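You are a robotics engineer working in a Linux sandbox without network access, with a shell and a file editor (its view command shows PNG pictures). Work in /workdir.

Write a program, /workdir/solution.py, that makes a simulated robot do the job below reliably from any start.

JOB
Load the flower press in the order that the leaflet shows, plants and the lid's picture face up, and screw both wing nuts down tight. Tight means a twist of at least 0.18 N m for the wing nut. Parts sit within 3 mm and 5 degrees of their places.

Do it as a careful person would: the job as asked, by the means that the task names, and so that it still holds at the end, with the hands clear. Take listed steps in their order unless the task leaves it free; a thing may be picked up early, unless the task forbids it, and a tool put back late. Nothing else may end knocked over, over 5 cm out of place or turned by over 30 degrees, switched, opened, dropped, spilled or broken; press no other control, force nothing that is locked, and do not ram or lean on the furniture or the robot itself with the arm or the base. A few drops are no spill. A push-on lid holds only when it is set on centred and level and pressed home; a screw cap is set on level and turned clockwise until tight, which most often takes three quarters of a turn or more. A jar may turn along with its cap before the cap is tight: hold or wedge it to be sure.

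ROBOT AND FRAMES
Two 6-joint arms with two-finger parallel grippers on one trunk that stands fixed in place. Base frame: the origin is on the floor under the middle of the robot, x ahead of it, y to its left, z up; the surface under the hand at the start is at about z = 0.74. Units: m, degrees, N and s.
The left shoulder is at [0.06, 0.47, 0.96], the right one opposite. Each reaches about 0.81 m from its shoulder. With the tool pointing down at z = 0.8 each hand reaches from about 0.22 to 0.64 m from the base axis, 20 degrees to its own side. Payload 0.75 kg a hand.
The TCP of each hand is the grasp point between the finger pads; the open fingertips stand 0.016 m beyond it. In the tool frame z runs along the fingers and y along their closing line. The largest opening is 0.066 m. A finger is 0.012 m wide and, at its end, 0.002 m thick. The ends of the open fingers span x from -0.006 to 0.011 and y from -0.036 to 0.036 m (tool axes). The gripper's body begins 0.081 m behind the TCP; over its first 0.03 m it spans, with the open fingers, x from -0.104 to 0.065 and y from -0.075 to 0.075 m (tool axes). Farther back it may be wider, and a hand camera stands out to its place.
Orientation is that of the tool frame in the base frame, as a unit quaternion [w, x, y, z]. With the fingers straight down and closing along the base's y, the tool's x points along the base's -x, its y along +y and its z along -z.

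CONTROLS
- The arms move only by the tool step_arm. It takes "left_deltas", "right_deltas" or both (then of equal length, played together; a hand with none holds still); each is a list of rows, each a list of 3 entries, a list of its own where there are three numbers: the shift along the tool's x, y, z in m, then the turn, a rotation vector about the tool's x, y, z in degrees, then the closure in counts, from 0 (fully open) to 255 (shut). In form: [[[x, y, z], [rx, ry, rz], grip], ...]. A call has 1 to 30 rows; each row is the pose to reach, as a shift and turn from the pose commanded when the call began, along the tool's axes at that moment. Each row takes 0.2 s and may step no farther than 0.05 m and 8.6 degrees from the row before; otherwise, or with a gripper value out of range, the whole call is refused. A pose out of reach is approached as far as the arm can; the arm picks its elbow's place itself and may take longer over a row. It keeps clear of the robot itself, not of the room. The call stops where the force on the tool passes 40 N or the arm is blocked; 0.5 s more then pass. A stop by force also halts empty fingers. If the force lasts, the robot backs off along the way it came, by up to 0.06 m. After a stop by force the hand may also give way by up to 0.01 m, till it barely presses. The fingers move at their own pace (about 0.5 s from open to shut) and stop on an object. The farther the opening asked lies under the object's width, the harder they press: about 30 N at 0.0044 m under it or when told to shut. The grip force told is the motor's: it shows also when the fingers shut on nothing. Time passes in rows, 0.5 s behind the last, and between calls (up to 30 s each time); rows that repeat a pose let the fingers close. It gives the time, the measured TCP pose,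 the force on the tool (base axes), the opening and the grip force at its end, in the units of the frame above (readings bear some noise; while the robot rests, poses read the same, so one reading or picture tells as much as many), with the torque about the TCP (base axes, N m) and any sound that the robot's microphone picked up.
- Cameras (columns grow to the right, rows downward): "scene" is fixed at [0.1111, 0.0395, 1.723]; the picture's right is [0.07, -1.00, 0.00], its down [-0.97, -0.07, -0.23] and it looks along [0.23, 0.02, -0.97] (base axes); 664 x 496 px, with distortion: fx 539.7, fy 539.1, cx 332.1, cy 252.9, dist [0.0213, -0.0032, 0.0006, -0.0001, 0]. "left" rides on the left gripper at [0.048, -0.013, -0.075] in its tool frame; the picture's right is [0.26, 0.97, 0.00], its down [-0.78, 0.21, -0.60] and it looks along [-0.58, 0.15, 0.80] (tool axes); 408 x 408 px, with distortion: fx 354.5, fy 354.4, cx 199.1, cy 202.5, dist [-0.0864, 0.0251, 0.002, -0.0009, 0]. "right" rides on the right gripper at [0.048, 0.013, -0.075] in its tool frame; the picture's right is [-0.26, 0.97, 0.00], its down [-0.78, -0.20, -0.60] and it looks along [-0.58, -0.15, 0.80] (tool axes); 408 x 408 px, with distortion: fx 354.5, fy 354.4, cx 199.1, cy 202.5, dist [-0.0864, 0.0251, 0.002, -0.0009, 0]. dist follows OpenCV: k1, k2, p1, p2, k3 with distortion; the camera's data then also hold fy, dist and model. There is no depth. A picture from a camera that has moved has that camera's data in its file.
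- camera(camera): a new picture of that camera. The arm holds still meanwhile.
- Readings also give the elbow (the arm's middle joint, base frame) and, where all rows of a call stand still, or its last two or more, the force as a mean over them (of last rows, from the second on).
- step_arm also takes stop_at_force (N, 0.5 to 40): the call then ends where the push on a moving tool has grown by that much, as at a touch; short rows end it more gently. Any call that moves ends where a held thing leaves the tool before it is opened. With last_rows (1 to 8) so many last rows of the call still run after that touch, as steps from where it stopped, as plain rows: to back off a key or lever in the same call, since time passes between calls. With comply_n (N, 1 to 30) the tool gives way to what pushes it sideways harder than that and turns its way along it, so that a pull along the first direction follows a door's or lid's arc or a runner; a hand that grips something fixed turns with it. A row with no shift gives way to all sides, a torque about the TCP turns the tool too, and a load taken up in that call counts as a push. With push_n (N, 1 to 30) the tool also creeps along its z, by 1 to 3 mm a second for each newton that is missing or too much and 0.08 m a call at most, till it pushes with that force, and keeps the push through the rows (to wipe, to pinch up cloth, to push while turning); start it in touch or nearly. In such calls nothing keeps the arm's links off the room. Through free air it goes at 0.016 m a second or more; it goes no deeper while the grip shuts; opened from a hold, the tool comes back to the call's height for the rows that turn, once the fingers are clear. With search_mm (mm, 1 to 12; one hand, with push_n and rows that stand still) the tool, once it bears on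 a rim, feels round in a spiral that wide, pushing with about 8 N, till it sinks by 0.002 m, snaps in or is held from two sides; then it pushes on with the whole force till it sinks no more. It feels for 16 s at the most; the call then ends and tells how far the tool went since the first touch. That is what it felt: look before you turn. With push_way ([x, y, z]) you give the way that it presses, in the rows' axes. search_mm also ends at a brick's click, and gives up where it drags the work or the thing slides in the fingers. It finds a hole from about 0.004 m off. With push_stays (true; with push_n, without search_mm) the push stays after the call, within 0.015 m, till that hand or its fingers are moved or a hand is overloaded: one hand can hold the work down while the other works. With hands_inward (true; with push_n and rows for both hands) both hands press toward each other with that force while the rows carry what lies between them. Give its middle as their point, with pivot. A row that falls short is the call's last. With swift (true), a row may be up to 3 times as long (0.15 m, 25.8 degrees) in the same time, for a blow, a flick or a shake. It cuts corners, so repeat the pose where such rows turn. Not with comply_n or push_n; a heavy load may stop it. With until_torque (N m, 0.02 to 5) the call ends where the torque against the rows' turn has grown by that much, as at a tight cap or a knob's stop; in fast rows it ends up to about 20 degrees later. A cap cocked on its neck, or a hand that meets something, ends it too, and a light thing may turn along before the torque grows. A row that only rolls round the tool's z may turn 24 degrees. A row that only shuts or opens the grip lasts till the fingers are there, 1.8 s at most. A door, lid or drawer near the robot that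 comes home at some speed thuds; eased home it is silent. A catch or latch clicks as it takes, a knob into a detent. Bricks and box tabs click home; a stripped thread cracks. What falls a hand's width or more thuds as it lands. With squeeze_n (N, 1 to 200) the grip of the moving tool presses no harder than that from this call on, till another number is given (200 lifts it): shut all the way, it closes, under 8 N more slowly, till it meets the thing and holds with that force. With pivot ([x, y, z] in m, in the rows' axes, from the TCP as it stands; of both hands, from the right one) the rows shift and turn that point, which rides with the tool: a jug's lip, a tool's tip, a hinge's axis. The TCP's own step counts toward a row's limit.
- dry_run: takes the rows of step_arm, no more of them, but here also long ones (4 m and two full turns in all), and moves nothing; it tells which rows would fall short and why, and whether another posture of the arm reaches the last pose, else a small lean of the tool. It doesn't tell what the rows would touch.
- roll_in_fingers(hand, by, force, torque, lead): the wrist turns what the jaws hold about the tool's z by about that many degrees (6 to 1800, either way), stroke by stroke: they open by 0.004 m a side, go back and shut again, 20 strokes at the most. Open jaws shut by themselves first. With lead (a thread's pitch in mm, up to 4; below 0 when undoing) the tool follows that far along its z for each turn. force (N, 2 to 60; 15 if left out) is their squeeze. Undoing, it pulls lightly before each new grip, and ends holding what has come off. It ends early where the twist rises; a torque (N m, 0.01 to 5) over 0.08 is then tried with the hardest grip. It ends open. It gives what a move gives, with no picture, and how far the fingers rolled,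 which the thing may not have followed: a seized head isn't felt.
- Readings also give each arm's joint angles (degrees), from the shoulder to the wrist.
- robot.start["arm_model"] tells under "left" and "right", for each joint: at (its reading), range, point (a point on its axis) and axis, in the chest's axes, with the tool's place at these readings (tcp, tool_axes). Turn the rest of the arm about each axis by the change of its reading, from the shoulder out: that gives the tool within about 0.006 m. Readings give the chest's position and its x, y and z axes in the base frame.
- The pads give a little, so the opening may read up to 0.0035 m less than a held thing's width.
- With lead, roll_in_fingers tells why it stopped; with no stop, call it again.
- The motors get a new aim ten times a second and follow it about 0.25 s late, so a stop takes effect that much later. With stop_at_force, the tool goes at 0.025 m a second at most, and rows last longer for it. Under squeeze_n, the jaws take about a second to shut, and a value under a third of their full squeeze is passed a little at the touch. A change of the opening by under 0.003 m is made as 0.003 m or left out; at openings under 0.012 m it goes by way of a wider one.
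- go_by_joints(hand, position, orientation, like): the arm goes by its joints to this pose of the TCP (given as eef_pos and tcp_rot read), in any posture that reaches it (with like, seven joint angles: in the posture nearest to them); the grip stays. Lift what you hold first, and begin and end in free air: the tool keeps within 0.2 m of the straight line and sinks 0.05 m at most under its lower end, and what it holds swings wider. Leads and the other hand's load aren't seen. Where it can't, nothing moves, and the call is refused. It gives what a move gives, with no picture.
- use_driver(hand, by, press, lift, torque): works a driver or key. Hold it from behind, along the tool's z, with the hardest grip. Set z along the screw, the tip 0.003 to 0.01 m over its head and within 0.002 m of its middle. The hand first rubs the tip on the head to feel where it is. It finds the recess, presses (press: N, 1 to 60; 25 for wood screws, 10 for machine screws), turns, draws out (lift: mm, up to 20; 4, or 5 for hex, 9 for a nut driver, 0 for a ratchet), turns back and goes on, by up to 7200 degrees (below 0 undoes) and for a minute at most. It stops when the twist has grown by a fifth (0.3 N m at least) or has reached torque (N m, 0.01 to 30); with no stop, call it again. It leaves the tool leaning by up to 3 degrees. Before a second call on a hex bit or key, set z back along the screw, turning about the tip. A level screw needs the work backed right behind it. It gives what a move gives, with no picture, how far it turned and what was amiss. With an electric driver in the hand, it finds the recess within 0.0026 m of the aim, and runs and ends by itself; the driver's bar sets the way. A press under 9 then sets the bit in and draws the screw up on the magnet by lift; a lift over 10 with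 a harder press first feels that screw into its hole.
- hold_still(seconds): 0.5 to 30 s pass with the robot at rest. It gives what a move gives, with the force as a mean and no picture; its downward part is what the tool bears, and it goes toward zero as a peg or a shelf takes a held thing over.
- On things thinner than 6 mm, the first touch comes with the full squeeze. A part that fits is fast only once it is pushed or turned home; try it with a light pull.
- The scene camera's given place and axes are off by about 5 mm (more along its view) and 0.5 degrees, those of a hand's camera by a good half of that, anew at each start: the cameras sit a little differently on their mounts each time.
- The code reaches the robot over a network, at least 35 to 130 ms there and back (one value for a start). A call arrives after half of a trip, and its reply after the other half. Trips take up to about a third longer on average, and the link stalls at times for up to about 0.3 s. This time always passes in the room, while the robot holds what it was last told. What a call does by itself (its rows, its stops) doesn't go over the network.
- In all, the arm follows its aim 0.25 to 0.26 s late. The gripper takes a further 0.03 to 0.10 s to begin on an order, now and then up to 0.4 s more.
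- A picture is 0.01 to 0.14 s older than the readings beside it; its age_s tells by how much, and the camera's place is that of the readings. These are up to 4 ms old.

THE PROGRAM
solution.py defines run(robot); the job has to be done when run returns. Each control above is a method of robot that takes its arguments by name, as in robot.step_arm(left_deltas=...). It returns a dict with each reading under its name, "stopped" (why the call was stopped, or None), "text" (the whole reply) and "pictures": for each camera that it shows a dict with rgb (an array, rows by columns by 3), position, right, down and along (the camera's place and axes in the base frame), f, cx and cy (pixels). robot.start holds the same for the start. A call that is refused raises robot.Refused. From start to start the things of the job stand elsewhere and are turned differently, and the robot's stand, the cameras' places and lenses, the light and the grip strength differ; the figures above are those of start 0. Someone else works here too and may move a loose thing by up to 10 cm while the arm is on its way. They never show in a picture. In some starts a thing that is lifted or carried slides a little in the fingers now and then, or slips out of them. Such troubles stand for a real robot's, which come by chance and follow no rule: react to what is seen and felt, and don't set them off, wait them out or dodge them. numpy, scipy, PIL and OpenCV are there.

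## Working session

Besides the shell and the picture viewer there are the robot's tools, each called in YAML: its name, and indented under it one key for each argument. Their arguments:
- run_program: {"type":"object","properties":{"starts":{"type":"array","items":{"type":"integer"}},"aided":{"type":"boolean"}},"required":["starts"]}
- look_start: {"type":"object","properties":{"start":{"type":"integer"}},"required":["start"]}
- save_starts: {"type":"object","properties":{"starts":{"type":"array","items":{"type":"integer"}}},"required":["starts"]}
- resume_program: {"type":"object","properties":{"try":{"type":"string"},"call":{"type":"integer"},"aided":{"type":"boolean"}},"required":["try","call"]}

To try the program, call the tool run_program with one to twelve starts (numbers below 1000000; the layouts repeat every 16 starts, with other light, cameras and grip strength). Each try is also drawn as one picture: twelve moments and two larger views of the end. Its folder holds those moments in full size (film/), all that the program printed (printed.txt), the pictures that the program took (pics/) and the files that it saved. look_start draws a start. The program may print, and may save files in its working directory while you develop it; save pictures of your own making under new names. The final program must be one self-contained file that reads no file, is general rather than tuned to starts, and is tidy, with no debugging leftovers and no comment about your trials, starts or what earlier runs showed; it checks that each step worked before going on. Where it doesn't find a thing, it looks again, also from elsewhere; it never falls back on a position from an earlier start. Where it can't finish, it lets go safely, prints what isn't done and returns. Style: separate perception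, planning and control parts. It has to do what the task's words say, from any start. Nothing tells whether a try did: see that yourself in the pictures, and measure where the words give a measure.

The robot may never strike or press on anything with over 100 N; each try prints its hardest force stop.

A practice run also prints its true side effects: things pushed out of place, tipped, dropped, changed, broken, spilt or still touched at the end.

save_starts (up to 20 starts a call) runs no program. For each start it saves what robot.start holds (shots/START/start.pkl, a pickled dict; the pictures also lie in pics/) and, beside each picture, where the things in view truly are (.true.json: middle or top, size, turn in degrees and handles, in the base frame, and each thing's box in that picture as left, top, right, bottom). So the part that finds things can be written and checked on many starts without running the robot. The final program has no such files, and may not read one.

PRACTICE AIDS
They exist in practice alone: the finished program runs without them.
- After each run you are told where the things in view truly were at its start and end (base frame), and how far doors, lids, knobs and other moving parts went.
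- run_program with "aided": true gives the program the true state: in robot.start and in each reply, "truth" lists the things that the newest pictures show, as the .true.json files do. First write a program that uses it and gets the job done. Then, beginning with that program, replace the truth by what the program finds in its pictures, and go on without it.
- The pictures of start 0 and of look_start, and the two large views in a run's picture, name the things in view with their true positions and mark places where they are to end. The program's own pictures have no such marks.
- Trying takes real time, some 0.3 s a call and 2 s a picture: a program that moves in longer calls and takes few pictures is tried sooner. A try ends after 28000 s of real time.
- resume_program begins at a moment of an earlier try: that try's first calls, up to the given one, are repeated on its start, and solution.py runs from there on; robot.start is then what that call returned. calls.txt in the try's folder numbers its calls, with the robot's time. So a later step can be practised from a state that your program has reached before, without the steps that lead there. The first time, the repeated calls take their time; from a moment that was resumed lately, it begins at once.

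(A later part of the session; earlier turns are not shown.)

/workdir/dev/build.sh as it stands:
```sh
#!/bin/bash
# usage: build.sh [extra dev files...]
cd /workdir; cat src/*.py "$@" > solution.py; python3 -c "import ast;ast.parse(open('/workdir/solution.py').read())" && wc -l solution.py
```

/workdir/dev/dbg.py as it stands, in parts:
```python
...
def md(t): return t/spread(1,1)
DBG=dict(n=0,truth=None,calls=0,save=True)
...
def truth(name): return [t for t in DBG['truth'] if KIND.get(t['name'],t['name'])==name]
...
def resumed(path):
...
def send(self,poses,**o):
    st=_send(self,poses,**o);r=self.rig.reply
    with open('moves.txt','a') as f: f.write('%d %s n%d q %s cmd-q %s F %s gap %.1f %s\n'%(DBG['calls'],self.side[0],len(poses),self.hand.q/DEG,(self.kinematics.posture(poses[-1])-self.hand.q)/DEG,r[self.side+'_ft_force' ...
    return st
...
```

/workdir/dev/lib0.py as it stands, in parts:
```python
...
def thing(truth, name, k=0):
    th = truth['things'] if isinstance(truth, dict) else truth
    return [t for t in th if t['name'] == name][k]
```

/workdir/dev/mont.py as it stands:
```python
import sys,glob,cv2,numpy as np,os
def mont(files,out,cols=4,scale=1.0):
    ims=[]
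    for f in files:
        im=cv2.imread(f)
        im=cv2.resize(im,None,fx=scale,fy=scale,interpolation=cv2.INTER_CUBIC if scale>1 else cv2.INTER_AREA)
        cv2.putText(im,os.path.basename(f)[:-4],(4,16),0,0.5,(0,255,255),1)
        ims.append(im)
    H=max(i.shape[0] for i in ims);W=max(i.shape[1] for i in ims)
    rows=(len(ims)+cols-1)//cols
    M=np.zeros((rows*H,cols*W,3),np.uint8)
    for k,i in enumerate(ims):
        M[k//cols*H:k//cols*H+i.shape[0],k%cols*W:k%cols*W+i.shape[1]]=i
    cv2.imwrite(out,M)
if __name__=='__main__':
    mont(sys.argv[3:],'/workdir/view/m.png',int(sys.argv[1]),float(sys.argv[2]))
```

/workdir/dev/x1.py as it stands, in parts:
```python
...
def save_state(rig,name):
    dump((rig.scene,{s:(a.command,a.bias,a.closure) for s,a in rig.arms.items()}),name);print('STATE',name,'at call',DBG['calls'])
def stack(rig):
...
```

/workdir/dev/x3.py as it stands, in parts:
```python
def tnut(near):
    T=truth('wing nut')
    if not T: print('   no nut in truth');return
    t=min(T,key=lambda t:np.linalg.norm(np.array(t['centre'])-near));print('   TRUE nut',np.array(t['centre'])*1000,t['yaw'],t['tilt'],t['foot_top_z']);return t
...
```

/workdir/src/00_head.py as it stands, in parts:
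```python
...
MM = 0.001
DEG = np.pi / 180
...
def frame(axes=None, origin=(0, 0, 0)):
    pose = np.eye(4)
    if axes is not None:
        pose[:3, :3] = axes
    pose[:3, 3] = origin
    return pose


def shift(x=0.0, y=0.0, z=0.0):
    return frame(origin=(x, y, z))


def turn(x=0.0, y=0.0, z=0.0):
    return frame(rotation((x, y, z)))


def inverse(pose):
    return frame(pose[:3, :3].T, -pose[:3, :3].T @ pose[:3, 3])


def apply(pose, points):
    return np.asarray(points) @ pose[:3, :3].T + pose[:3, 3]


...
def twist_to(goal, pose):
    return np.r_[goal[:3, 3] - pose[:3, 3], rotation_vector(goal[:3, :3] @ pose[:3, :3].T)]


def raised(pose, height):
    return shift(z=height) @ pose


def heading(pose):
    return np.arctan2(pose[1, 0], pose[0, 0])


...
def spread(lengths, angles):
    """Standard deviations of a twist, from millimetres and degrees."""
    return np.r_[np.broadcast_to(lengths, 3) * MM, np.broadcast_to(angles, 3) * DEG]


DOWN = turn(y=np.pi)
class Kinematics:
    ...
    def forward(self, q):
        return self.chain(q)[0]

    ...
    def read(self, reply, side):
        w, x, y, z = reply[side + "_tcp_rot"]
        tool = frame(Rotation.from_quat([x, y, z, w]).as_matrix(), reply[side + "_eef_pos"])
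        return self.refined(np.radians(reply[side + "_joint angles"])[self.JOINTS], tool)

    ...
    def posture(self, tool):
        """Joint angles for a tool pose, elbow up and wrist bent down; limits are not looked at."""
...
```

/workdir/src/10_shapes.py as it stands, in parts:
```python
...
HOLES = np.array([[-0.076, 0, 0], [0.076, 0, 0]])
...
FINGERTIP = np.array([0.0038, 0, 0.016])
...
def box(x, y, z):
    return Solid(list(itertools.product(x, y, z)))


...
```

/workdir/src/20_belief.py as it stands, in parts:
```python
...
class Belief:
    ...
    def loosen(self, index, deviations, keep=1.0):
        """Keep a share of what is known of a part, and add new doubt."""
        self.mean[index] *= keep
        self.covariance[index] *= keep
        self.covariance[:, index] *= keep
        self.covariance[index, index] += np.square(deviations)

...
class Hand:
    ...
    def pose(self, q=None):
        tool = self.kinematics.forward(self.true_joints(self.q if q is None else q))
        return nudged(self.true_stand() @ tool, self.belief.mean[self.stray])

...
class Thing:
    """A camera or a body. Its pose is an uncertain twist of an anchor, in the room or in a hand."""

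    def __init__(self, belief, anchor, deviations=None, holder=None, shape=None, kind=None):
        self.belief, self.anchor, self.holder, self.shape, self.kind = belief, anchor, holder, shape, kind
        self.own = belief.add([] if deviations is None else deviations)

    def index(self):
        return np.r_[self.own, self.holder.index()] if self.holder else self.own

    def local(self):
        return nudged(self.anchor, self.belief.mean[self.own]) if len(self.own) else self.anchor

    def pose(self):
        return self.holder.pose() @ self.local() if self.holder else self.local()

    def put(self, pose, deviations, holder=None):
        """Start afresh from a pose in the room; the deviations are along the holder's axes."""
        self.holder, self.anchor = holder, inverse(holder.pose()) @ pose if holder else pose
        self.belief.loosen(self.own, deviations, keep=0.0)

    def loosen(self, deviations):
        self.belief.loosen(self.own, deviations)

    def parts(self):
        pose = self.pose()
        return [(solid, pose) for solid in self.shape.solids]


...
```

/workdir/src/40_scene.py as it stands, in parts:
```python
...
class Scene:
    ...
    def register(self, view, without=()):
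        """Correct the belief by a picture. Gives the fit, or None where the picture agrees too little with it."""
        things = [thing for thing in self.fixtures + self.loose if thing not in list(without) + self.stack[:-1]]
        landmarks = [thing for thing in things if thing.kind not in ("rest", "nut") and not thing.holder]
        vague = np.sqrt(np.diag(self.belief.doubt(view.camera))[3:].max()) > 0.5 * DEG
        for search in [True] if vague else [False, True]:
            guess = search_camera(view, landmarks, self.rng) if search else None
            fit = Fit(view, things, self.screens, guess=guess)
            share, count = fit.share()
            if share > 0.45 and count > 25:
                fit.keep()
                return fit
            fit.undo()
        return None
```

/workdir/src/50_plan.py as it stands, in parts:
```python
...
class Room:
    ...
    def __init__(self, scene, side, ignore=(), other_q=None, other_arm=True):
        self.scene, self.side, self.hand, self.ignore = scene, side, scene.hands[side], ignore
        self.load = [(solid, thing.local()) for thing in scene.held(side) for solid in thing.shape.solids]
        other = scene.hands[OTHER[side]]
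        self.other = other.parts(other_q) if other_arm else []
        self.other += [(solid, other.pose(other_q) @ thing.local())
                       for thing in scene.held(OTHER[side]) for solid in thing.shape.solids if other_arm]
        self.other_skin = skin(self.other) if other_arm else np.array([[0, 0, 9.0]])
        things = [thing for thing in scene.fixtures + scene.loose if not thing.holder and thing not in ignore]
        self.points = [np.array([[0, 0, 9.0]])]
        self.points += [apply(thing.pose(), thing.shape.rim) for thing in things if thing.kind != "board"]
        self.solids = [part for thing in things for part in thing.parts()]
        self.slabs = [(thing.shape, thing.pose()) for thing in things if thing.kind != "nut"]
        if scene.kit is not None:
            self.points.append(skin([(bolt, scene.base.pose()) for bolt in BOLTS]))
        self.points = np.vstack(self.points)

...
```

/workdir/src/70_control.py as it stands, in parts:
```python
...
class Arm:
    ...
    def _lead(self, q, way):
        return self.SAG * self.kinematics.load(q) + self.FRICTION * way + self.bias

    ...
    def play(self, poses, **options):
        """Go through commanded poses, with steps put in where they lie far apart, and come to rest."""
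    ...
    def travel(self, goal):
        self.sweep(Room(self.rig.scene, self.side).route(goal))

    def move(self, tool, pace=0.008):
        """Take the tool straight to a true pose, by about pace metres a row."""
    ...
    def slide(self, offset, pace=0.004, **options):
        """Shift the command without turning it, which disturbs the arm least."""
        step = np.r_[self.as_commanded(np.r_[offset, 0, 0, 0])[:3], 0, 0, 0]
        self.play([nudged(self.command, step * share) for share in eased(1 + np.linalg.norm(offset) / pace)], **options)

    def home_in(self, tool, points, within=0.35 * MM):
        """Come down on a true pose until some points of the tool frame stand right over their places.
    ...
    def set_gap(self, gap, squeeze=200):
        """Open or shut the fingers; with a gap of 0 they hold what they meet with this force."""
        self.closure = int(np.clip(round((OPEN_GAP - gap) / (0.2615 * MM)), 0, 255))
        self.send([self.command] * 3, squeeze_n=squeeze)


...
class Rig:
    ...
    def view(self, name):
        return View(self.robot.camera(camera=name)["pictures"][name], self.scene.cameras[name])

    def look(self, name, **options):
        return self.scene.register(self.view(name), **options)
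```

```bash
cd /workdir; ls runs/024_start6 runs/024_start6/film; tail -12 runs/024_start6/moves.txt; cd runs/024_start6; python3 ../../dev/mont.py 3 0.8 $(ls v*right.jpg | tail -6)
```

```text
runs/024_start6:
calls.txt
film
film.png
hover.pkl
moves.txt
on.pkl
pics
printed.txt
solution.py
v001_left.jpg
v002_left.jpg
v003_left.jpg
v004_left.jpg
v005_left.jpg
v006_left.jpg
v007_right.jpg
v008_right.jpg
v009_left.jpg
v010_right.jpg
v011_left.jpg
v012_right.jpg
v013_right.jpg
v014_right.jpg
v015_right.jpg
v016_right.jpg
v017_right.jpg
v018_right.jpg
v019_right.jpg

runs/024_start6/film:
00_453s.png
01_478s.png
02_478s.png
03_505s.png
04_505s.png
05_532s.png
06_532s.png
07_564s.png
08_564s.png
09_595s.png
10_595s.png
11_606s.png
289 l n3 q [ 22.26  35.76  83.42   0.35  62.47 144.28] cmd-q [-0.49  0.25  0.83  0.48 -0.5  -0.79] F [0.2, -1.1, 2.0] gap 38.8 
292 l n11 q [ 21.6   36.28  83.57   0.54  61.69 143.5 ] cmd-q [ 0.11  0.26  0.79  0.29 -0.35 -0.08] F [1.3, 0.4, 0.8] gap 38.8 
293 l n11 q [ 22.09  36.32  83.67   0.51  61.67 143.95] cmd-q [ 0.14  0.15  0.78  0.35 -0.37 -0.03] F [1.0, 0.5, 0.6] gap 38.8 
294 l n11 q [ 22.11  36.29  83.58   0.54  61.79 144.01] cmd-q [ 0.14  0.17  0.77  0.31 -0.37 -0.06] F [2.0, 0.0, 1.4] gap 38.8 
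297 l n4 q [ 22.15  36.62  83.62   0.54  61.47 144.03] cmd-q [ 0.1   0.14  0.83  0.32 -0.46 -0.08] F [0.2, 0.9, 3.2] gap 38.8 
299 l n4 q [ 22.14  36.63  83.62   0.54  61.42 144.02] cmd-q [ 0.11  0.43  0.94  0.33 -0.8  -0.09] F [-2.1, 0.3, 8.1] gap 38.8 
301 l n4 q [ 22.16  36.62  83.64   0.49  61.3  144.04] cmd-q [ 0.09  0.74  1.02  0.37 -1.09 -0.11] F [-2.7, 1.6, 12.7] gap 38.8 
303 l n11 q [21.93 36.62 83.64  0.82 60.46 69.29] cmd-q [ 0.31  0.73  1.02  0.06 -0.2  -0.38] F [0.7, 0.5, 6.1] gap 38.8 
305 l n11 q [22.35 36.75 83.55  0.91 60.38 -5.36] cmd-q [-0.11  0.62  1.08 -0.08 -0.08 -0.71] F [1.5, -1.5, 7.0] gap 38.8 
307 l n11 q [ 22.69  36.77  83.72   0.89  60.95 -80.21] cmd-q [-0.45  0.61  0.89 -0.11 -0.67 -0.83] F [-1.4, -0.8, 10.1] gap 38.8 
309 l n3 q [ 22.69  36.77  83.72   1.01  60.97 -80.38] cmd-q [-0.45  0.61  0.89 -0.23 -0.69 -0.66] F [-0.1, 0.1, 0.2] gap 55.8 
311 l n5 q [ 22.67  34.22  82.27   1.02  65.42 -80.4 ] cmd-q [ 0.06 -1.41 -0.09  0.1  -0.31 -0.05] F [-0.4, 1.4, -1.9] gap 55.8 
```

View /workdir/view/m.png

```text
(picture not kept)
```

```bash
cd /workdir; cat > dev/x6.py <<'E'
@resumed('/workdir/runs/024_start6/on.pkl')
def run(rig):
    sc=rig.scene;DBG['calls']=312;s='left';o='right';a=rig.arms[s];h=a.hand;n=sc.loose[-1]
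    sc.base.loosen(spread((2,2,0),(0,0,1)));sc.stack[-1].loosen(spread((2,2,.2),(.1,.1,1)));n.loosen(spread(2,3));rig.look(o);rig.look(s);rig.look(o)
    print('nut',n.pose()[:3,3]/MM,heading(n.pose())/DEG,'bolt',apply(sc.base.pose(),HOLES[0])/MM);tnut(n.pose()[:3,3])
    c=apply(sc.base.pose(),HOLES[0]);c[2]=.789+.016
    opts=[frame(origin=c)@turn(z=heading(n.pose())+np.pi/2+k*np.pi)@DOWN for k in (0,1)]
    T=max(opts,key=lambda T:(lambda q:-9 if q is None else q[5])(h.posture(T)))
    a.set_gap(.054);a.travel(h.posture(raised(T,.025)));a.move(raised(T,.005));rig.look(s);a.home_in(T,np.zeros((1,3)));rig.look(s);rig.look(o)
    print('err',md(twist_to(h.pose(),T)),h.q/DEG)
    def rep(tag,look=True):
        r=rig.reply;print(tag,'roll %.1f'%(h.q[5]/DEG),'xyz',(h.pose()[:3,3]-c)/MM,'F',r[s+'_ft_force'],'T',r[s+'_ft_torque'],'gap',h.gap,r['stopped'],[l for l in r['text'].split('\n') if 'sound' in l.lower() or 'hear' in l.lower()])
        if look:
            rig.view(o);t=min(truth('wing nut'),key=lambda t:np.linalg.norm(t['centre']-c));b=truth('flower press base')[0];print('      true',t['centre'],t['yaw'],t['foot_top_z'],b['centre'],b['yaw'])
    n.put(shift(z=5),spread(1,1))
    for k in range(16):
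        a.set_gap(0,15);g0=h.gap;q0=h.q[5]
        st=a.send([a.command@turn(z=i*12*DEG) for i in list(range(1,16))+[15]],until_torque=.15);rep('turn %d g0 %.4f'%(k,g0))
        if st: break
        a.set_gap(.054);a.send([a.command@turn(z=-i*22.5*DEG) for i in list(range(1,9))+[8]])
    save_state(rig,'snug')
    a.set_gap(0,200);a.slide(np.array([0,0,-.008]));rep('press')
    for k in range(24):
        a.send([a.command@turn(z=2*DEG)]*2);rep('step %d'%k,k%4==3)
E
dev/build.sh dev/dbg.py dev/x1.py dev/x3.py dev/x6.py
```

```text
1524 solution.py
```

resume_program:
  try: "024_start6"
  call: 312
  aided: true

```text
start 6: the program ran to its end; ended at 832 s after 125 calls; force stops 0; side effects: none; picture: runs/025_start6/film.png
truly, at the start (base frame, m): flower press base middle [0.505, 0.205, 0.769], turned -90.0 degrees; corrugated card middle [0.33, 0.32, 0.757], turned -89.0 degrees; pansy blotter middle [0.33, 0.09, 0.756], turned -91.0 degrees; corrugated card middle [0.418, 0.32, 0.757], turned -91.0 degrees; fern blotter middle [0.418, 0.09, 0.756], turned -89.0 degrees; corrugated card middle [0.59, 0.32, 0.757], turned -89.0 degrees; flower press lid middle [0.59, 0.09, 0.761], turned -91.0 degrees; wing nut middle [0.514, 0.338, 0.753], turned -130.0 degrees; wing nut middle [0.446, -0.043, 0.747], turned 105.0 degrees; flower press board middle [0.455, 0.205, 0.747], turned -90.0 degrees; flower press leaflet middle [0.74, 0.205, 0.873], turned -90.0 degrees
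truly, at the end (base frame, m): flower press base middle [0.556, 0.234, 0.769], turned -91.0 degrees; corrugated card middle [0.557, 0.233, 0.76], turned -91.0 degrees; pansy blotter middle [0.558, 0.233, 0.763], turned -91.0 degrees; corrugated card middle [0.556, 0.234, 0.766], turned -91.0 degrees; fern blotter middle [0.556, 0.233, 0.769], turned -91.0 degrees; corrugated card middle [0.558, 0.233, 0.771], turned -91.0 degrees; flower press lid middle [0.558, 0.235, 0.779], turned -91.0 degrees; wing nut middle [0.558, 0.31, 0.8], turned 157.0 degrees; wing nut middle [0.446, -0.043, 0.747], turned 105.0 degrees; flower press board middle [0.467, 0.205, 0.747], turned -91.0 degrees; flower press leaflet middle [0.743, 0.204, 0.873], turned -91.0 degrees
ne []
      true [0.558, 0.31, 0.8] 157.0 [0.79, 0.811] [0.556, 0.234, 0.769] -91.0
step 4 roll 89.2 xyz [ -3.98  -1.08 -11.58] F [-1.5, 0.2, 0.5] T [0.0, -0.04, 0.01] gap 0.0 None []
step 5 roll 87.7 xyz [ -3.77  -0.2  -11.49] F [0.0, -0.2, 0.8] T [0.0, -0.03, 0.06] gap 0.0 None []
step 6 roll 85.5 xyz [ -3.98  -0.   -11.99] F [-0.7, 0.2, 1.0] T [-0.01, -0.04, 0.01] gap 0.0 None []
step 7 roll 83.6 xyz [ -4.58   0.2  -11.91] F [-1.1, 0.1, 0.2] T [0.01, 0.03, 0.02] gap 0.0 None []
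      true [0.558, 0.31, 0.8] 157.0 [0.79, 0.811] [0.556, 0.234, 0.769] -91.0
step 8 roll 81.6 xyz [ -4.08  -0.1  -12.28] F [0.7, 0.1, 0.1] T [0.01, 0.02, 0.01] gap 0.0 None []
step 9 roll 79.3 xyz [ -4.86  -0.6  -12.2 ] F [-1.8, 0.2, 0.4] T [-0.02, -0.06, 0.02] gap 0.0 None []
step 10 roll 77.2 xyz [ -5.08   0.1  -12.32] F [-1.4, -0.6, 0.7] T [0.02, 0.02, 0.02] gap 0.0 None []
step 11 roll 75.2 xyz [ -4.68  -0.19 -12.41] F [-0.6, -0.7, 0.4] T [0.04, 0.06, 0.04] gap 0.0 None []
      true [0.558, 0.31, 0.8] 157.0 [0.79, 0.811] [0.556, 0.234, 0.769] -91.0
step 12 roll 73.8 xyz [ -4.48   0.49 -12.3 ] F [-1.5, 0.4, 0.5] T [-0.03, -0.04, 0.01] gap 0.0 None []
step 13 roll 71.7 xyz [ -3.99   0.19 -12.39] F [0.1, -0.1, 0.5] T [0.0, 0.0, 0.05] gap 0.0 None []
step 14 roll 69.3 xyz [ -4.98  -0.19 -12.51] F [0.3, -0.3, 0.4] T [0.04, 0.02, 0.03] gap 0.0 None []
step 15 roll 67.5 xyz [ -5.29   0.5  -12.63] F [-0.6, 0.5, 1.0] T [0.05, 0.03, 0.06] gap 0.0 None []
      true [0.558, 0.31, 0.8] 157.0 [0.79, 0.811] [0.556, 0.234, 0.769] -91.0
step 16 roll 65.4 xyz [ -5.28   0.4  -12.62] F [-1.7, -0.2, -0.2] T [-0.01, -0.01, 0.0] gap 0.0 None []
step 17 roll 63.6 xyz [ -5.19   0.31 -12.63] F [-1.2, 0.4, -0.4] T [-0.01, -0.01, 0.01] gap 0.0 None []
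step 18 roll 61.2 xyz [ -5.18   0.21 -12.63] F [-1.7, 0.0, 0.0] T [0.02, 0.01, 0.02] gap 0.0 None []
step 19 roll 59.4 xyz [ -5.18   0.1  -12.62] F [-0.6, 0.0, 0.1] T [0.05, 0.0, 0.0] gap 0.0 None []
      true [0.558, 0.31, 0.8] 157.0 [0.79, 0.811] [0.556, 0.234, 0.769] -91.0
step 20 roll 57.5 xyz [ -4.78  -0.09 -12.61] F [-0.2, -0.2, 0.6] T [0.01, 0.04, 0.02] gap 0.0 None []
step 21 roll 55.1 xyz [ -4.88   0.01 -12.61] F [-0.2, -0.8, 0.7] T [0.0, 0.01, 0.03] gap 0.0 None []
step 22 roll 53.2 xyz [ -4.88   0.01 -12.71] F [-0.2, -0.2, 0.9] T [0.04, 0.03, -0.01] gap 0.0 None []
step 23 roll 51.3 xyz [ -4.88   0.01 -12.71] F [-0.5, 0.2, 1.0] T [0.01, 0.03, 0.03] gap 0.0 None []
      true [0.558, 0.31, 0.8] 157.0 [0.79, 0.811] [0.556, 0.234, 0.769] -91.0
```

```bash
cd /workdir/runs/025_start6; head -24 printed.txt | cut -c1-220; head -20 moves.txt | cut -c1-250; sed -n 305,320p calls.txt; sed -n 305,320p ../024_start6/calls.txt
```

```text
nut [502.32 282.46 791.17] -15.422182944375947 bolt [503.77 281.99 758.14]
   TRUE nut [503. 282. 801.] -14.0 0 [0.79, 0.811]
err [ 0.11  0.04  0.11 -0.41  0.08 -0.14] [22.4  37.98 83.32  0.36 60.6  98.57]
turn 0 g0 0.0360 roll -80.3 xyz [-2.15  0.55 -1.83] F [-0.5, 0.4, 1.6] T [-0.01, -0.02, 0.05] gap 0.036 None []
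      true [0.502, 0.282, 0.8] 166.0 [0.79, 0.811] [0.502, 0.206, 0.769] -90.0
turn 1 g0 0.0000 roll -80.4 xyz [-5.09 -0.68 -2.61] F [-0.2, 0.4, 4.1] T [0.04, 0.02, 0.03] gap 0.0 None []
      true [0.513, 0.295, 0.8] 157.0 [0.79, 0.811] [0.509, 0.219, 0.769] -93.0
turn 2 g0 0.0000 roll -80.2 xyz [-3.79  0.74 -2.79] F [-1.2, 0.4, 3.7] T [0.03, 0.0, 0.06] gap 0.0 None []
      true [0.515, 0.319, 0.8] 158.0 [0.79, 0.811] [0.514, 0.243, 0.769] -91.0
turn 3 g0 0.0000 roll -80.6 xyz [-3.31 -1.59 -3.23] F [-0.7, 0.1, 0.7] T [0.02, 0.01, 0.01] gap 0.0 None []
      true [0.538, 0.314, 0.8] 155.0 [0.79, 0.811] [0.534, 0.238, 0.769] -93.0
turn 4 g0 0.0000 roll -80.5 xyz [-4.59 -0.67 -4.09] F [-1.5, -0.4, 0.1] T [-0.01, -0.02, -0.01] gap 0.0 None []
      true [0.556, 0.311, 0.8] 157.0 [0.79, 0.811] [0.555, 0.235, 0.769] -91.0
turn 5 g0 0.0000 roll -80.4 xyz [-4.79 -0.08 -4.71] F [0.1, 0.0, 0.0] T [0.0, 0.05, 0.03] gap 0.0 None []
      true [0.557, 0.311, 0.8] 157.0 [0.79, 0.811] [0.556, 0.235, 0.769] -91.0
turn 6 g0 0.0000 roll -80.4 xyz [-4.2   0.24 -5.29] F [-0.7, 0.0, 0.3] T [-0.01, -0.03, 0.01] gap 0.0 None []
      true [0.557, 0.311, 0.8] 157.0 [0.79, 0.811] [0.556, 0.235, 0.769] -91.0
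turn 7 g0 0.0000 roll -80.3 xyz [-3.8   0.12 -5.48] F [0.4, -0.1, -0.7] T [-0.02, -0.01, 0.06] gap 0.0 None []
      true [0.557, 0.31, 0.8] 157.0 [0.79, 0.811] [0.556, 0.234, 0.769] -91.0
turn 8 g0 0.0000 roll -80.3 xyz [-4.02 -0.06 -5.68] F [-0.8, 0.0, 0.9] T [0.0, -0.01, 0.02] gap 0.0 None []
      true [0.557, 0.31, 0.8] 157.0 [0.79, 0.811] [0.556, 0.234, 0.769] -91.0
turn 9 g0 0.0000 roll -80.5 xyz [-4.5  -0.17 -5.99] F [-0.3, -0.3, -0.3] T [-0.01, 0.0, 0.05] gap 0.0 None []
      true [0.557, 0.31, 0.8] 157.0 [0.79, 0.811] [0.556, 0.234, 0.769] -91.0
turn 10 g0 0.0000 roll -80.5 xyz [-4.48  0.13 -5.61] F [-0.3, 0.2, -0.7] T [0.0, 0.02, 0.01] gap 0.0 None []
316 l n3 q [ 22.7   34.19  82.15   1.    65.48 -80.41] cmd-q [ 0.02 -1.37  0.03  0.12 -0.36 -0.03] F [0.3, -0.1, -2.5] gap 55.8 
317 l n24 q [22.68 35.27 81.68 -0.06 64.21 47.88] cmd-q [-0.26  0.13  0.32  0.38 -0.36  0.31] F [-3.3, 0.8, -0.2] gap 55.8 
318 l n14 q [22.65 35.76 81.67 -0.43 63.83 99.18] cmd-q [-0.26  0.11  0.31  0.44 -0.36 -0.03] F [-1.7, 0.9, 0.4] gap 55.8 
319 l n4 q [22.61 37.47 83.09  0.36 61.28 99.18] cmd-q [ 0.2   0.26  0.81  0.15 -0.27  0.06] F [0.7, -0.4, 1.6] gap 55.8 
321 l n11 q [22.35 37.98 83.49  0.37 60.37 98.49] cmd-q [ 0.24  0.23  0.7   0.14 -0.14  0.52] F [0.0, -0.2, 1.4] gap 55.8 
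322 l n11 q [22.4  37.98 83.32  0.36 60.6  98.57] cmd-q [ 0.22  0.21  0.8   0.14 -0.28  0.47] F [0.3, 0.1, 0.6] gap 55.8 
325 l n3 q [22.47 38.05 83.43  0.3  60.49 99.2 ] cmd-q [ 0.15  0.14  0.7   0.21 -0.17 -0.16] F [0.5, -0.4, 4.1] gap 36.0 
326 l n16 q [ 22.55  38.1   83.52   0.22  60.57 -80.33] cmd-q [ 0.07  0.13  0.54  0.18 -0.21 -0.58] F [-0.5, 0.4, 1.6] gap 36.0 
328 l n3 q [ 22.55  38.14  83.47   0.23  60.76 -80.51] cmd-q [ 0.06  0.08  0.6   0.17 -0.41 -0.4 ] F [0.1, -0.1, 0.5] gap 54.1 
329 l n9 q [23.03 38.21 83.46  0.73 60.77 98.4 ] cmd-q [-0.41 -0.02  0.66 -0.22 -0.45  0.64] F [0.0, -0.7, 1.8] gap 53.9 
330 l n3 q [22.92 38.22 83.5   0.51 60.6  98.99] cmd-q [-0.3  -0.03  0.62 -0.   -0.28  0.05] F [-1.1, -0.7, 2.2] gap 0.0 
331 l n16 q [ 22.82  38.21  83.49   0.2   61.19 -80.4 ] cmd-q [-0.21  0.01  0.58  0.2  -0.83 -0.51] F [-0.2, 0.4, 4.1] gap 0.0 
333 l n3 q [ 22.84  38.2   83.39   0.28  61.48 -80.5 ] cmd-q [-0.22  0.03  0.67  0.12 -1.12 -0.41] F [-2.0, 0.4, 3.2] gap 54.1 
334 l n9 q [22.92 38.17 83.46  0.26 60.46 98.57] cmd-q [-0.3   0.03  0.66  0.24 -0.14  0.47] F [0.2, -1.4, 0.5] gap 54.1 
335 l n3 q [22.92 38.23 83.48  0.11 60.78 99.01] cmd-q [-0.3  -0.04  0.64  0.4  -0.46  0.03] F [-0.8, 0.7, 0.9] gap 0.0 
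336 l n16 q [ 22.64  38.24  83.48   0.12  60.99 -80.21] cmd-q [-0.02 -0.01  0.58  0.28 -0.63 -0.7 ] F [-1.2, 0.4, 3.7] gap 0.0 
338 l n3 q [ 22.66  38.18  83.53   0.16  60.8  -80.65] cmd-q [-0.05  0.04  0.53  0.24 -0.45 -0.26] F [-1.1, 0.9, 6.3] gap 54.1 
339 l n9 q [22.93 38.2  83.49  0.58 60.57 98.7 ] cmd-q [-0.31 -0.01  0.63 -0.08 -0.25  0.34] F [-0.5, -0.4, 3.8] gap 54.6 
340 l n3 q [22.92 38.27 83.45  0.12 60.92 99.14] cmd-q [-0.3  -0.08  0.67  0.38 -0.6  -0.1 ] F [-0.6, 1.1, 0.0] gap 0.0 
341 l n16 q [ 22.86  38.25  83.55   0.15  60.48 -80.63] cmd-q [-0.24 -0.03  0.51  0.25 -0.12 -0.28] F [-0.7, 0.1, 0.7] gap 0.0 
305 597.6 s step_arm
306 597.7 s camera
307 600.8 s step_arm
308 600.9 s camera
309 603.8 s step_arm
310 603.8 s camera
311 605.6 s step_arm
312 605.7 s camera
313 605.8 s camera
314 606.1 s camera
315 606.4 s camera
316 607.8 s step_arm
317 613.4 s step_arm
318 616.8 s step_arm
319 618.1 s step_arm
320 618.2 s camera
305 597.6 s step_arm
306 597.7 s camera
307 600.8 s step_arm
308 600.9 s camera
309 603.8 s step_arm
310 603.8 s camera
311 605.6 s step_arm
312 605.7 s camera
```

View /workdir/runs/025_start6/film.png

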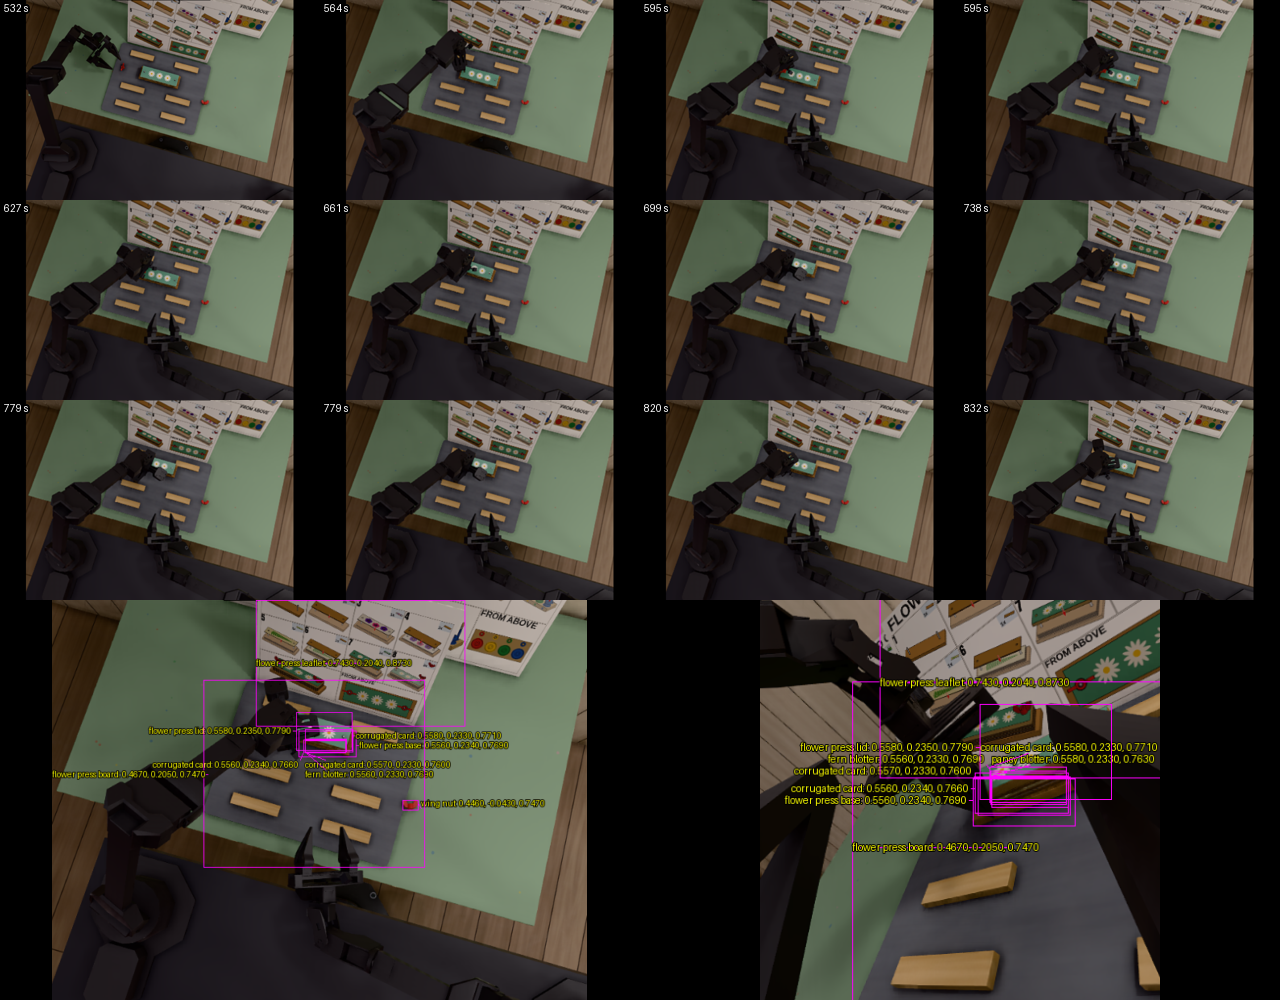

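```bash
cd /workdir/runs/025_start6; ls pics | head -30; ls v*.jpg; python3 - <<'E'
import cv2,glob,numpy as np
fs=sorted(glob.glob('v*.jpg'))
ims=[cv2.imread(f) for f in fs[-3:]]
P=sorted(glob.glob('pics/*.png'));print(P[:14])
E
```

```text
362_right.json
362_right.png
363_right.json
363_right.png
364_left.json
364_left.png
365_right.json
365_right.png
370_left.json
370_left.png
373_left.json
373_left.png
374_right.json
374_right.png
378_right.json
378_right.png
383_right.json
383_right.png
388_right.json
388_right.png
394_right.json
394_right.png
399_right.json
399_right.png
404_right.json
404_right.png
410_right.json
410_right.png
415_right.json
415_right.png
v001_right.jpg
v002_left.jpg
v003_right.jpg
v004_left.jpg
v005_left.jpg
v006_right.jpg
['pics/362_right.png', 'pics/363_right.png', 'pics/364_left.png', 'pics/365_right.png', 'pics/370_left.png', 'pics/373_left.png', 'pics/374_right.png', 'pics/378_right.png', 'pics/383_right.png', 'pics/388_right.png', 'pics/394_right.png', 'pics/399_right.png', 'pics/404_right.png', 'pics/410_right.png']
```

```bash
cd /workdir/runs/025_start6; python3 - <<'E'
import cv2,numpy as np
def g(f,box=None,sc=2):
    im=cv2.imread(f);im=(255*(im/255)**.6).astype(np.uint8)
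    if box: im=im[box[1]:box[3],box[0]:box[2]]
    return cv2.resize(im,(600,600),interpolation=cv2.INTER_CUBIC)
a=[g('pics/373_left.png',(80,100,330,350)),g('pics/374_right.png',(150,140,270,260)),g('pics/378_right.png',(150,140,270,260))]
b=[g('../024_start6/'+sorted(__import__('glob').glob('../024_start6/pics/*left.png'))[-1].split('/',2)[2],(80,100,330,350)),g('pics/383_right.png',(150,140,270,260)),g('v005_left.jpg',(120,150,495,525))]
cv2.imwrite('/workdir/view/m.png',np.vstack([np.hstack(a),np.hstack(b)]))
E
```

```text
(no output)
```

View /workdir/view/m.png

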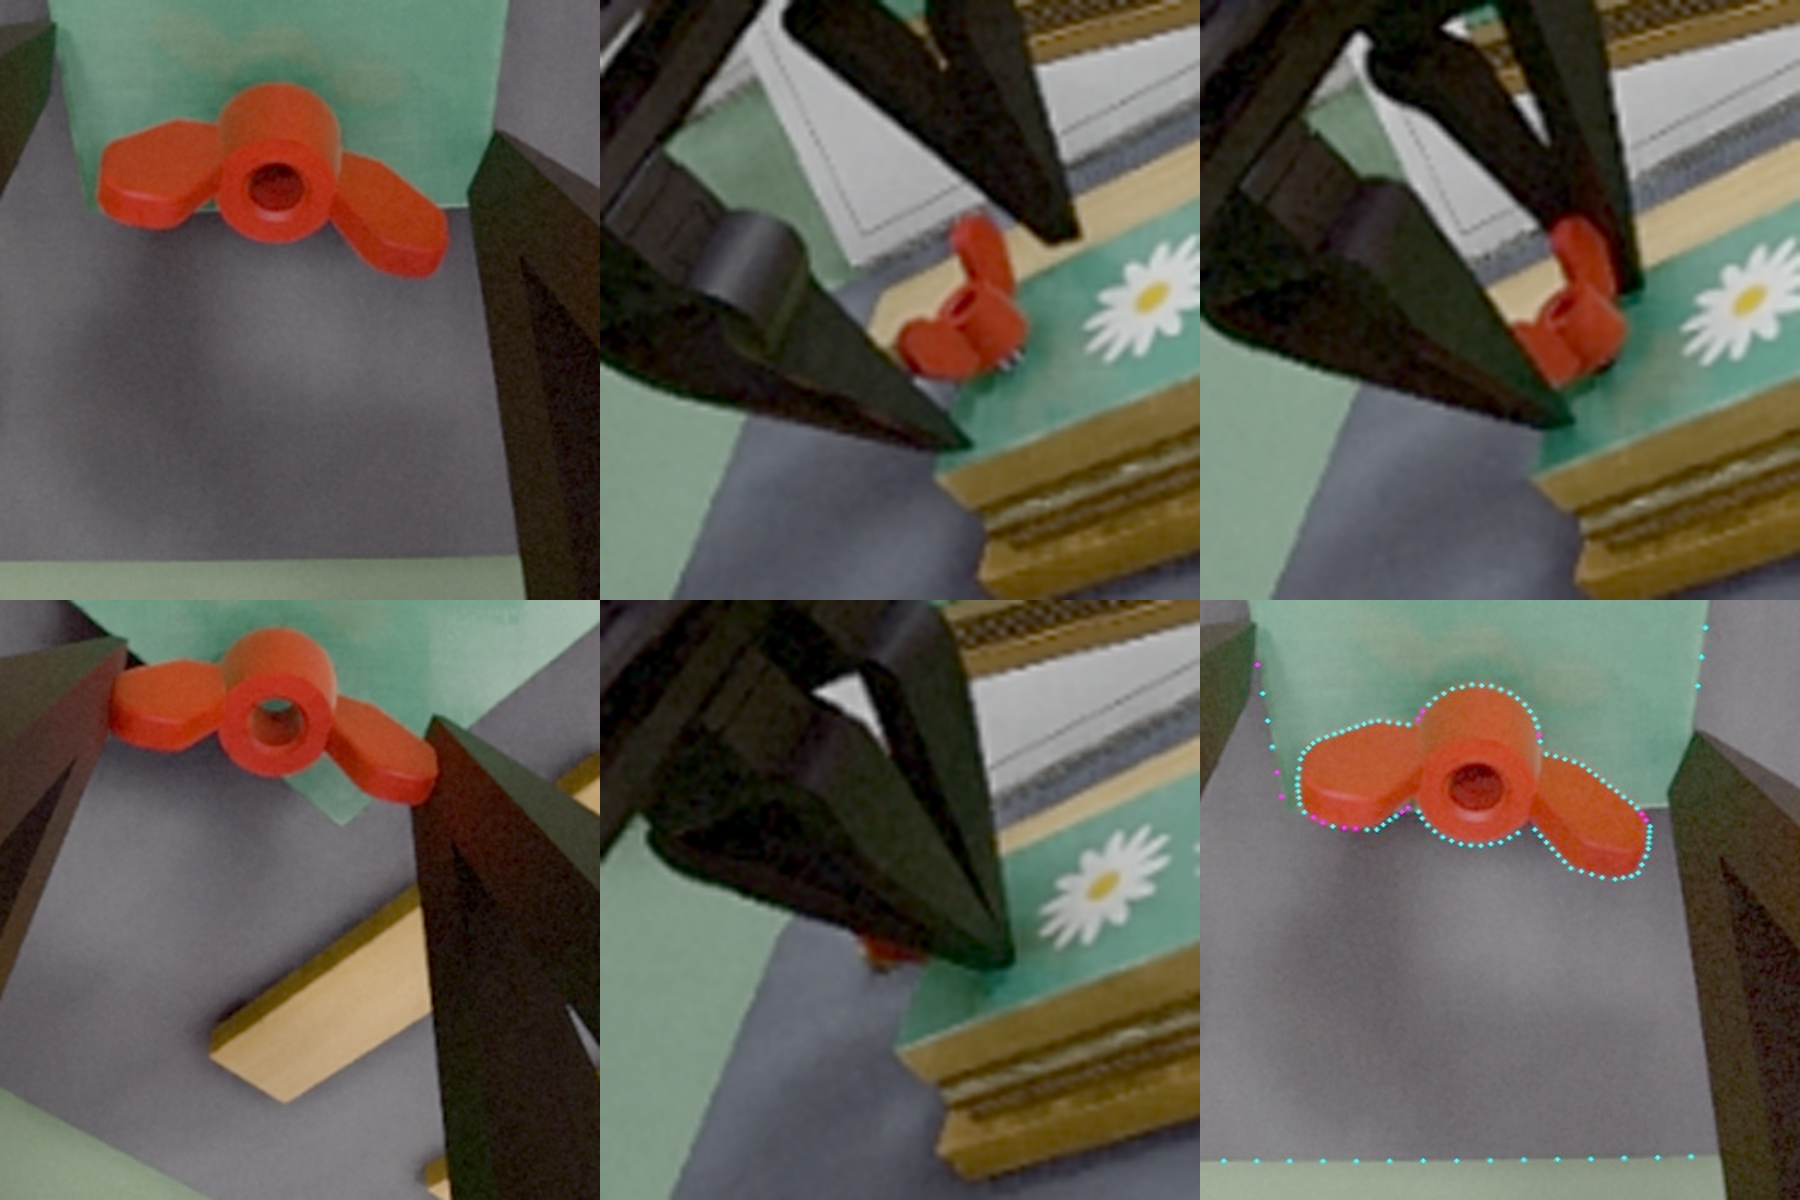

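```bash
cd /workdir; python3 - <<'E'
import re
def sub(f,a,b,c=1):
    s=open(f).read();assert a in s,(f,a);open(f,'w').write(s.replace(a,b))
sub('src/20_belief.py','''    def local(self):''','''    def carried(self):
        return isinstance(self.holder, Hand)

    def local(self):''')
sub('src/20_belief.py','in the room or in a hand."""','in the room or on its holder."""')
sub('src/40_scene.py','and not thing.holder]','and not thing.carried()]')
sub('src/50_plan.py','if not thing.holder and thing not in ignore','if not thing.carried() and thing not in ignore')
E
cat > dev/x6.py <<'E'
def swing(a,pivot,angle,rate,to=None,**opt):
    h=a.hand;start=h.pose();to=pivot if to is None else to;n=int(abs(angle)/rate)+1
    path=[h.posture(frame(origin=pivot+(to-pivot)*k/n)@turn(z=-angle*k/n)@frame(origin=-pivot)@start,-1) for k in range(1,n+1)]
    poses,before,way=[],h.q,np.zeros(6)
    for q in path:
        way=np.clip(way+(q-before)/(.02*DEG),-1,1);poses.append(a.kinematics.forward(q+a._lead(q,way)));before=q
    try: a.play(poses,**opt)
    except Trouble as e: return str(e)
@resumed('/workdir/runs/024_start6/on.pkl')
def run(rig):
    sc=rig.scene;DBG['calls']=312;s='left';o='right';a=rig.arms[s];h=a.hand;n=sc.loose[-1]
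    for p in sc.stack: p.put(p.pose(),spread((1,1,.2),(.1,.1,.5)),sc.base)
    sc.base.loosen(spread((2,2,0),(0,0,1)));n.put(sc.base.pose()@shift(-.076,0,.032)@turn(z=heading(n.pose())-heading(sc.base.pose())),spread((.3,.3,1),(.5,.5,3)),sc.base);rig.look(o);rig.look(s);rig.look(o)
    c=n.pose()[:3,3].copy()
    def grip():
        N=n.pose();opts=[shift(*N[:2,3],N[2,3]+.005)@turn(z=heading(N)+np.pi/2+k*np.pi)@DOWN@frame(origin=-FINGERTIP) for k in (0,1)]
        return max(opts,key=lambda T:(lambda q:-9 if q is None else q[5])(h.posture(T)))
    a.set_gap(.056);a.travel(h.posture(raised(grip(),.025)));a.move(raised(grip(),.005));rig.look(s);a.move(grip());rig.look(s)
    def rep(tag,look=True):
        r=rig.reply;print(tag,'roll %.1f'%(h.q[5]/DEG),'xyz',(apply(h.pose(),FINGERTIP)-c)/MM,'F',r[s+'_ft_force'],'Tz',r[s+'_ft_torque'][2],'gap',h.gap,r['stopped'] or '',*[l for l in r['text'].split('\n') if 'sound' in l.lower() or 'hear' in l.lower()])
        if look:
            rig.view(o);t=min(truth('wing nut'),key=lambda t:np.linalg.norm(t['centre']-c));b=truth('flower press base')[0];print('      true',t['centre'],t['yaw'],t['foot_top_z'],b['centre'],b['yaw'])
    for k in range(14):
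        e=twist_to(grip(),h.pose());print('  off',md(e),'nut z %.1f'%(n.pose()[2,3]/MM))
        for j in range(3):
            if np.linalg.norm(e[:3])<.0015 and abs(e[5])<3*DEG: break
            a.move(grip(),.002);e=twist_to(grip(),h.pose())
        a.set_gap(0,15);g0=h.gap;q0=h.q[5];N=n.pose();Hp=h.pose()
        if g0<.03: return
        P=apply(Hp,FINGERTIP)
        st=swing(a,P,q0+90*DEG,4*DEG,np.r_[c[:2],P[2]-.0004],until_torque=.1);rep('turn %d g0 %.4f'%(k,g0))
        if st: break
        M=h.pose()@inverse(Hp)@N
        a.set_gap(.056)
        n.put(sc.base.pose()@shift(-.076,0,n.local()[2,3]-.0004)@turn(z=heading(M)-heading(sc.base.pose())),spread((.3,.3,.5),(.5,.5,3)),sc.base)
        sc.base.loosen(spread((2,2,0),(0,0,1.5)));rig.look(s)
        swing(a,apply(h.pose(),FINGERTIP),-np.pi,7*DEG,apply(grip(),FINGERTIP));rig.look(s)
    save_state(rig,'snug')
E
dev/build.sh dev/dbg.py dev/x1.py dev/x3.py dev/x6.py
```

```text
1541 solution.py
```

resume_program:
  try: "024_start6"
  call: 312
  aided: true

```text
start 6: the program ran to its end; ended at 838 s after 98 calls; force stops 0; side effects: fp nut0 is still touched; picture: runs/026_start6/film.png
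truly, at the start (base frame, m): flower press base middle [0.505, 0.205, 0.769], turned -90.0 degrees; corrugated card middle [0.33, 0.32, 0.757], turned -89.0 degrees; pansy blotter middle [0.33, 0.09, 0.756], turned -91.0 degrees; corrugated card middle [0.418, 0.32, 0.757], turned -91.0 degrees; fern blotter middle [0.418, 0.09, 0.756], turned -89.0 degrees; corrugated card middle [0.59, 0.32, 0.757], turned -89.0 degrees; flower press lid middle [0.59, 0.09, 0.761], turned -91.0 degrees; wing nut middle [0.514, 0.338, 0.753], turned -130.0 degrees; wing nut middle [0.446, -0.043, 0.747], turned 105.0 degrees; flower press board middle [0.455, 0.205, 0.747], turned -90.0 degrees; flower press leaflet middle [0.74, 0.205, 0.873], turned -90.0 degrees
truly, at the end (base frame, m): flower press base middle [0.487, 0.212, 0.769], turned -103.0 degrees; corrugated card middle [0.487, 0.212, 0.76], turned -103.0 degrees; corrugated card middle [0.486, 0.213, 0.766], turned -103.0 degrees; fern blotter middle [0.486, 0.212, 0.769], turned -103.0 degrees; corrugated card middle [0.488, 0.211, 0.772], turned -103.0 degrees; flower press lid middle [0.487, 0.212, 0.78], turned -103.0 degrees; wing nut middle [0.504, 0.287, 0.796], turned 131.0 degrees; wing nut middle [0.446, -0.043, 0.747], turned 105.0 degrees; flower press board middle [0.455, 0.205, 0.747], turned -90.0 degrees; flower press leaflet middle [0.74, 0.205, 0.873], turned -90.0 degrees; giraffe leaflet middle [0.939, 0.43, 0.873], turned -90.0 degrees
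  off [-0.75  0.79 -1.13  0.24  0.03 -0.12] nut z 791.0
turn 0 g0 0.0389 roll -89.3 xyz [-0.71  1.93  3.15] F [2.3, -0.9, -0.5] Tz 0.05 gap 0.0389 
      true [0.502, 0.285, 0.8] 156.0 [0.79, 0.811] [0.501, 0.209, 0.769] -91.0
  off [-1.12 -0.36 -0.27 -0.03  0.65  1.52] nut z 790.5
turn 1 g0 0.0389 roll -89.0 xyz [0.29 2.23 4.33] F [3.0, -1.3, -0.6] Tz 0.07 gap 0.0389 
      true [0.503, 0.285, 0.8] -23.0 [0.789, 0.81] [0.501, 0.209, 0.769] -92.0
  off [-0.21  0.13  0.36 -0.06  0.32  1.81] nut z 789.9
turn 2 g0 0.0389 roll -89.2 xyz [-0.62  2.38  3.48] F [4.2, -1.7, 0.2] Tz 0.03 gap 0.0389 
      true [0.502, 0.285, 0.799] 158.0 [0.789, 0.81] [0.5, 0.209, 0.769] -92.0
  off [-0.33  0.75  0.36 -0.03  0.41  2.24] nut z 789.5
turn 3 g0 0.0389 roll -89.1 xyz [0.23 2.57 2.87] F [3.9, -0.6, -0.1] Tz 0.05 gap 0.0388 
      true [0.503, 0.284, 0.799] -22.0 [0.788, 0.809] [0.497, 0.209, 0.769] -94.0
  off [-1.27  0.77 -0.19  0.02  0.69  2.54] nut z 788.8
turn 4 g0 0.0388 roll -89.2 xyz [0.54 2.42 3.03] F [3.2, -0.5, 0.7] Tz 0.04 gap 0.0388 
      true [0.503, 0.284, 0.798] 158.0 [0.788, 0.809] [0.496, 0.209, 0.769] -95.0
  off [-0.74  0.29  0.69 -0.08  0.57  2.66] nut z 788.2
turn 5 g0 0.0389 roll -89.5 xyz [-0.31  2.34  0.8 ] F [3.3, -1.5, -0.3] Tz 0.05 gap 0.0389 
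      true [0.502, 0.285, 0.798] -22.0 [0.787, 0.808] [0.495, 0.209, 0.769] -96.0
  off [-0.48 -0.3  -0.12 -0.43  0.12  3.45] nut z 787.8
turn 6 g0 0.0389 roll -88.3 xyz [0.74 3.73 1.42] F [3.6, -0.5, 0.6] Tz 0.08 gap 0.0389 
      true [0.503, 0.286, 0.797] 157.0 [0.787, 0.808] [0.494, 0.211, 0.769] -97.0
  off [-0.65  0.58  0.25  0.26  0.08  0.6 ] nut z 787.3
turn 7 g0 0.0389 roll -87.5 xyz [0.57 4.4  0.78] F [2.5, -0.6, 0.8] Tz 0.04 gap 0.0389 
      true [0.503, 0.287, 0.797] -23.0 [0.786, 0.808] [0.493, 0.211, 0.769] -98.0
  off [-0.35 -0.29  0.58  0.45 -0.02  1.41] nut z 787.1
turn 8 g0 0.0389 roll -87.4 xyz [1.26 3.89 0.76] F [4.0, -0.3, -0.1] Tz 0.07 gap 0.0389 
      true [0.504, 0.287, 0.796] 158.0 [0.786, 0.807] [0.493, 0.212, 0.769] -99.0
  off [-1.34 -0.7  -0.67  0.6   0.13  1.41] nut z 786.4
turn 9 g0 0.0389 roll 65.6 xyz [2.53 4.52 0.36] F [0.9, -0.3, -0.4] Tz -0.13 gap 0.0389 stopped in row 8 (left hand): the torque grew by the amount asked; the commanded pose is now the measured one
      true [0.504, 0.287, 0.796] 131.0 [0.786, 0.807] [0.487, 0.212, 0.769] -103.0
STATE snug at call 410
```

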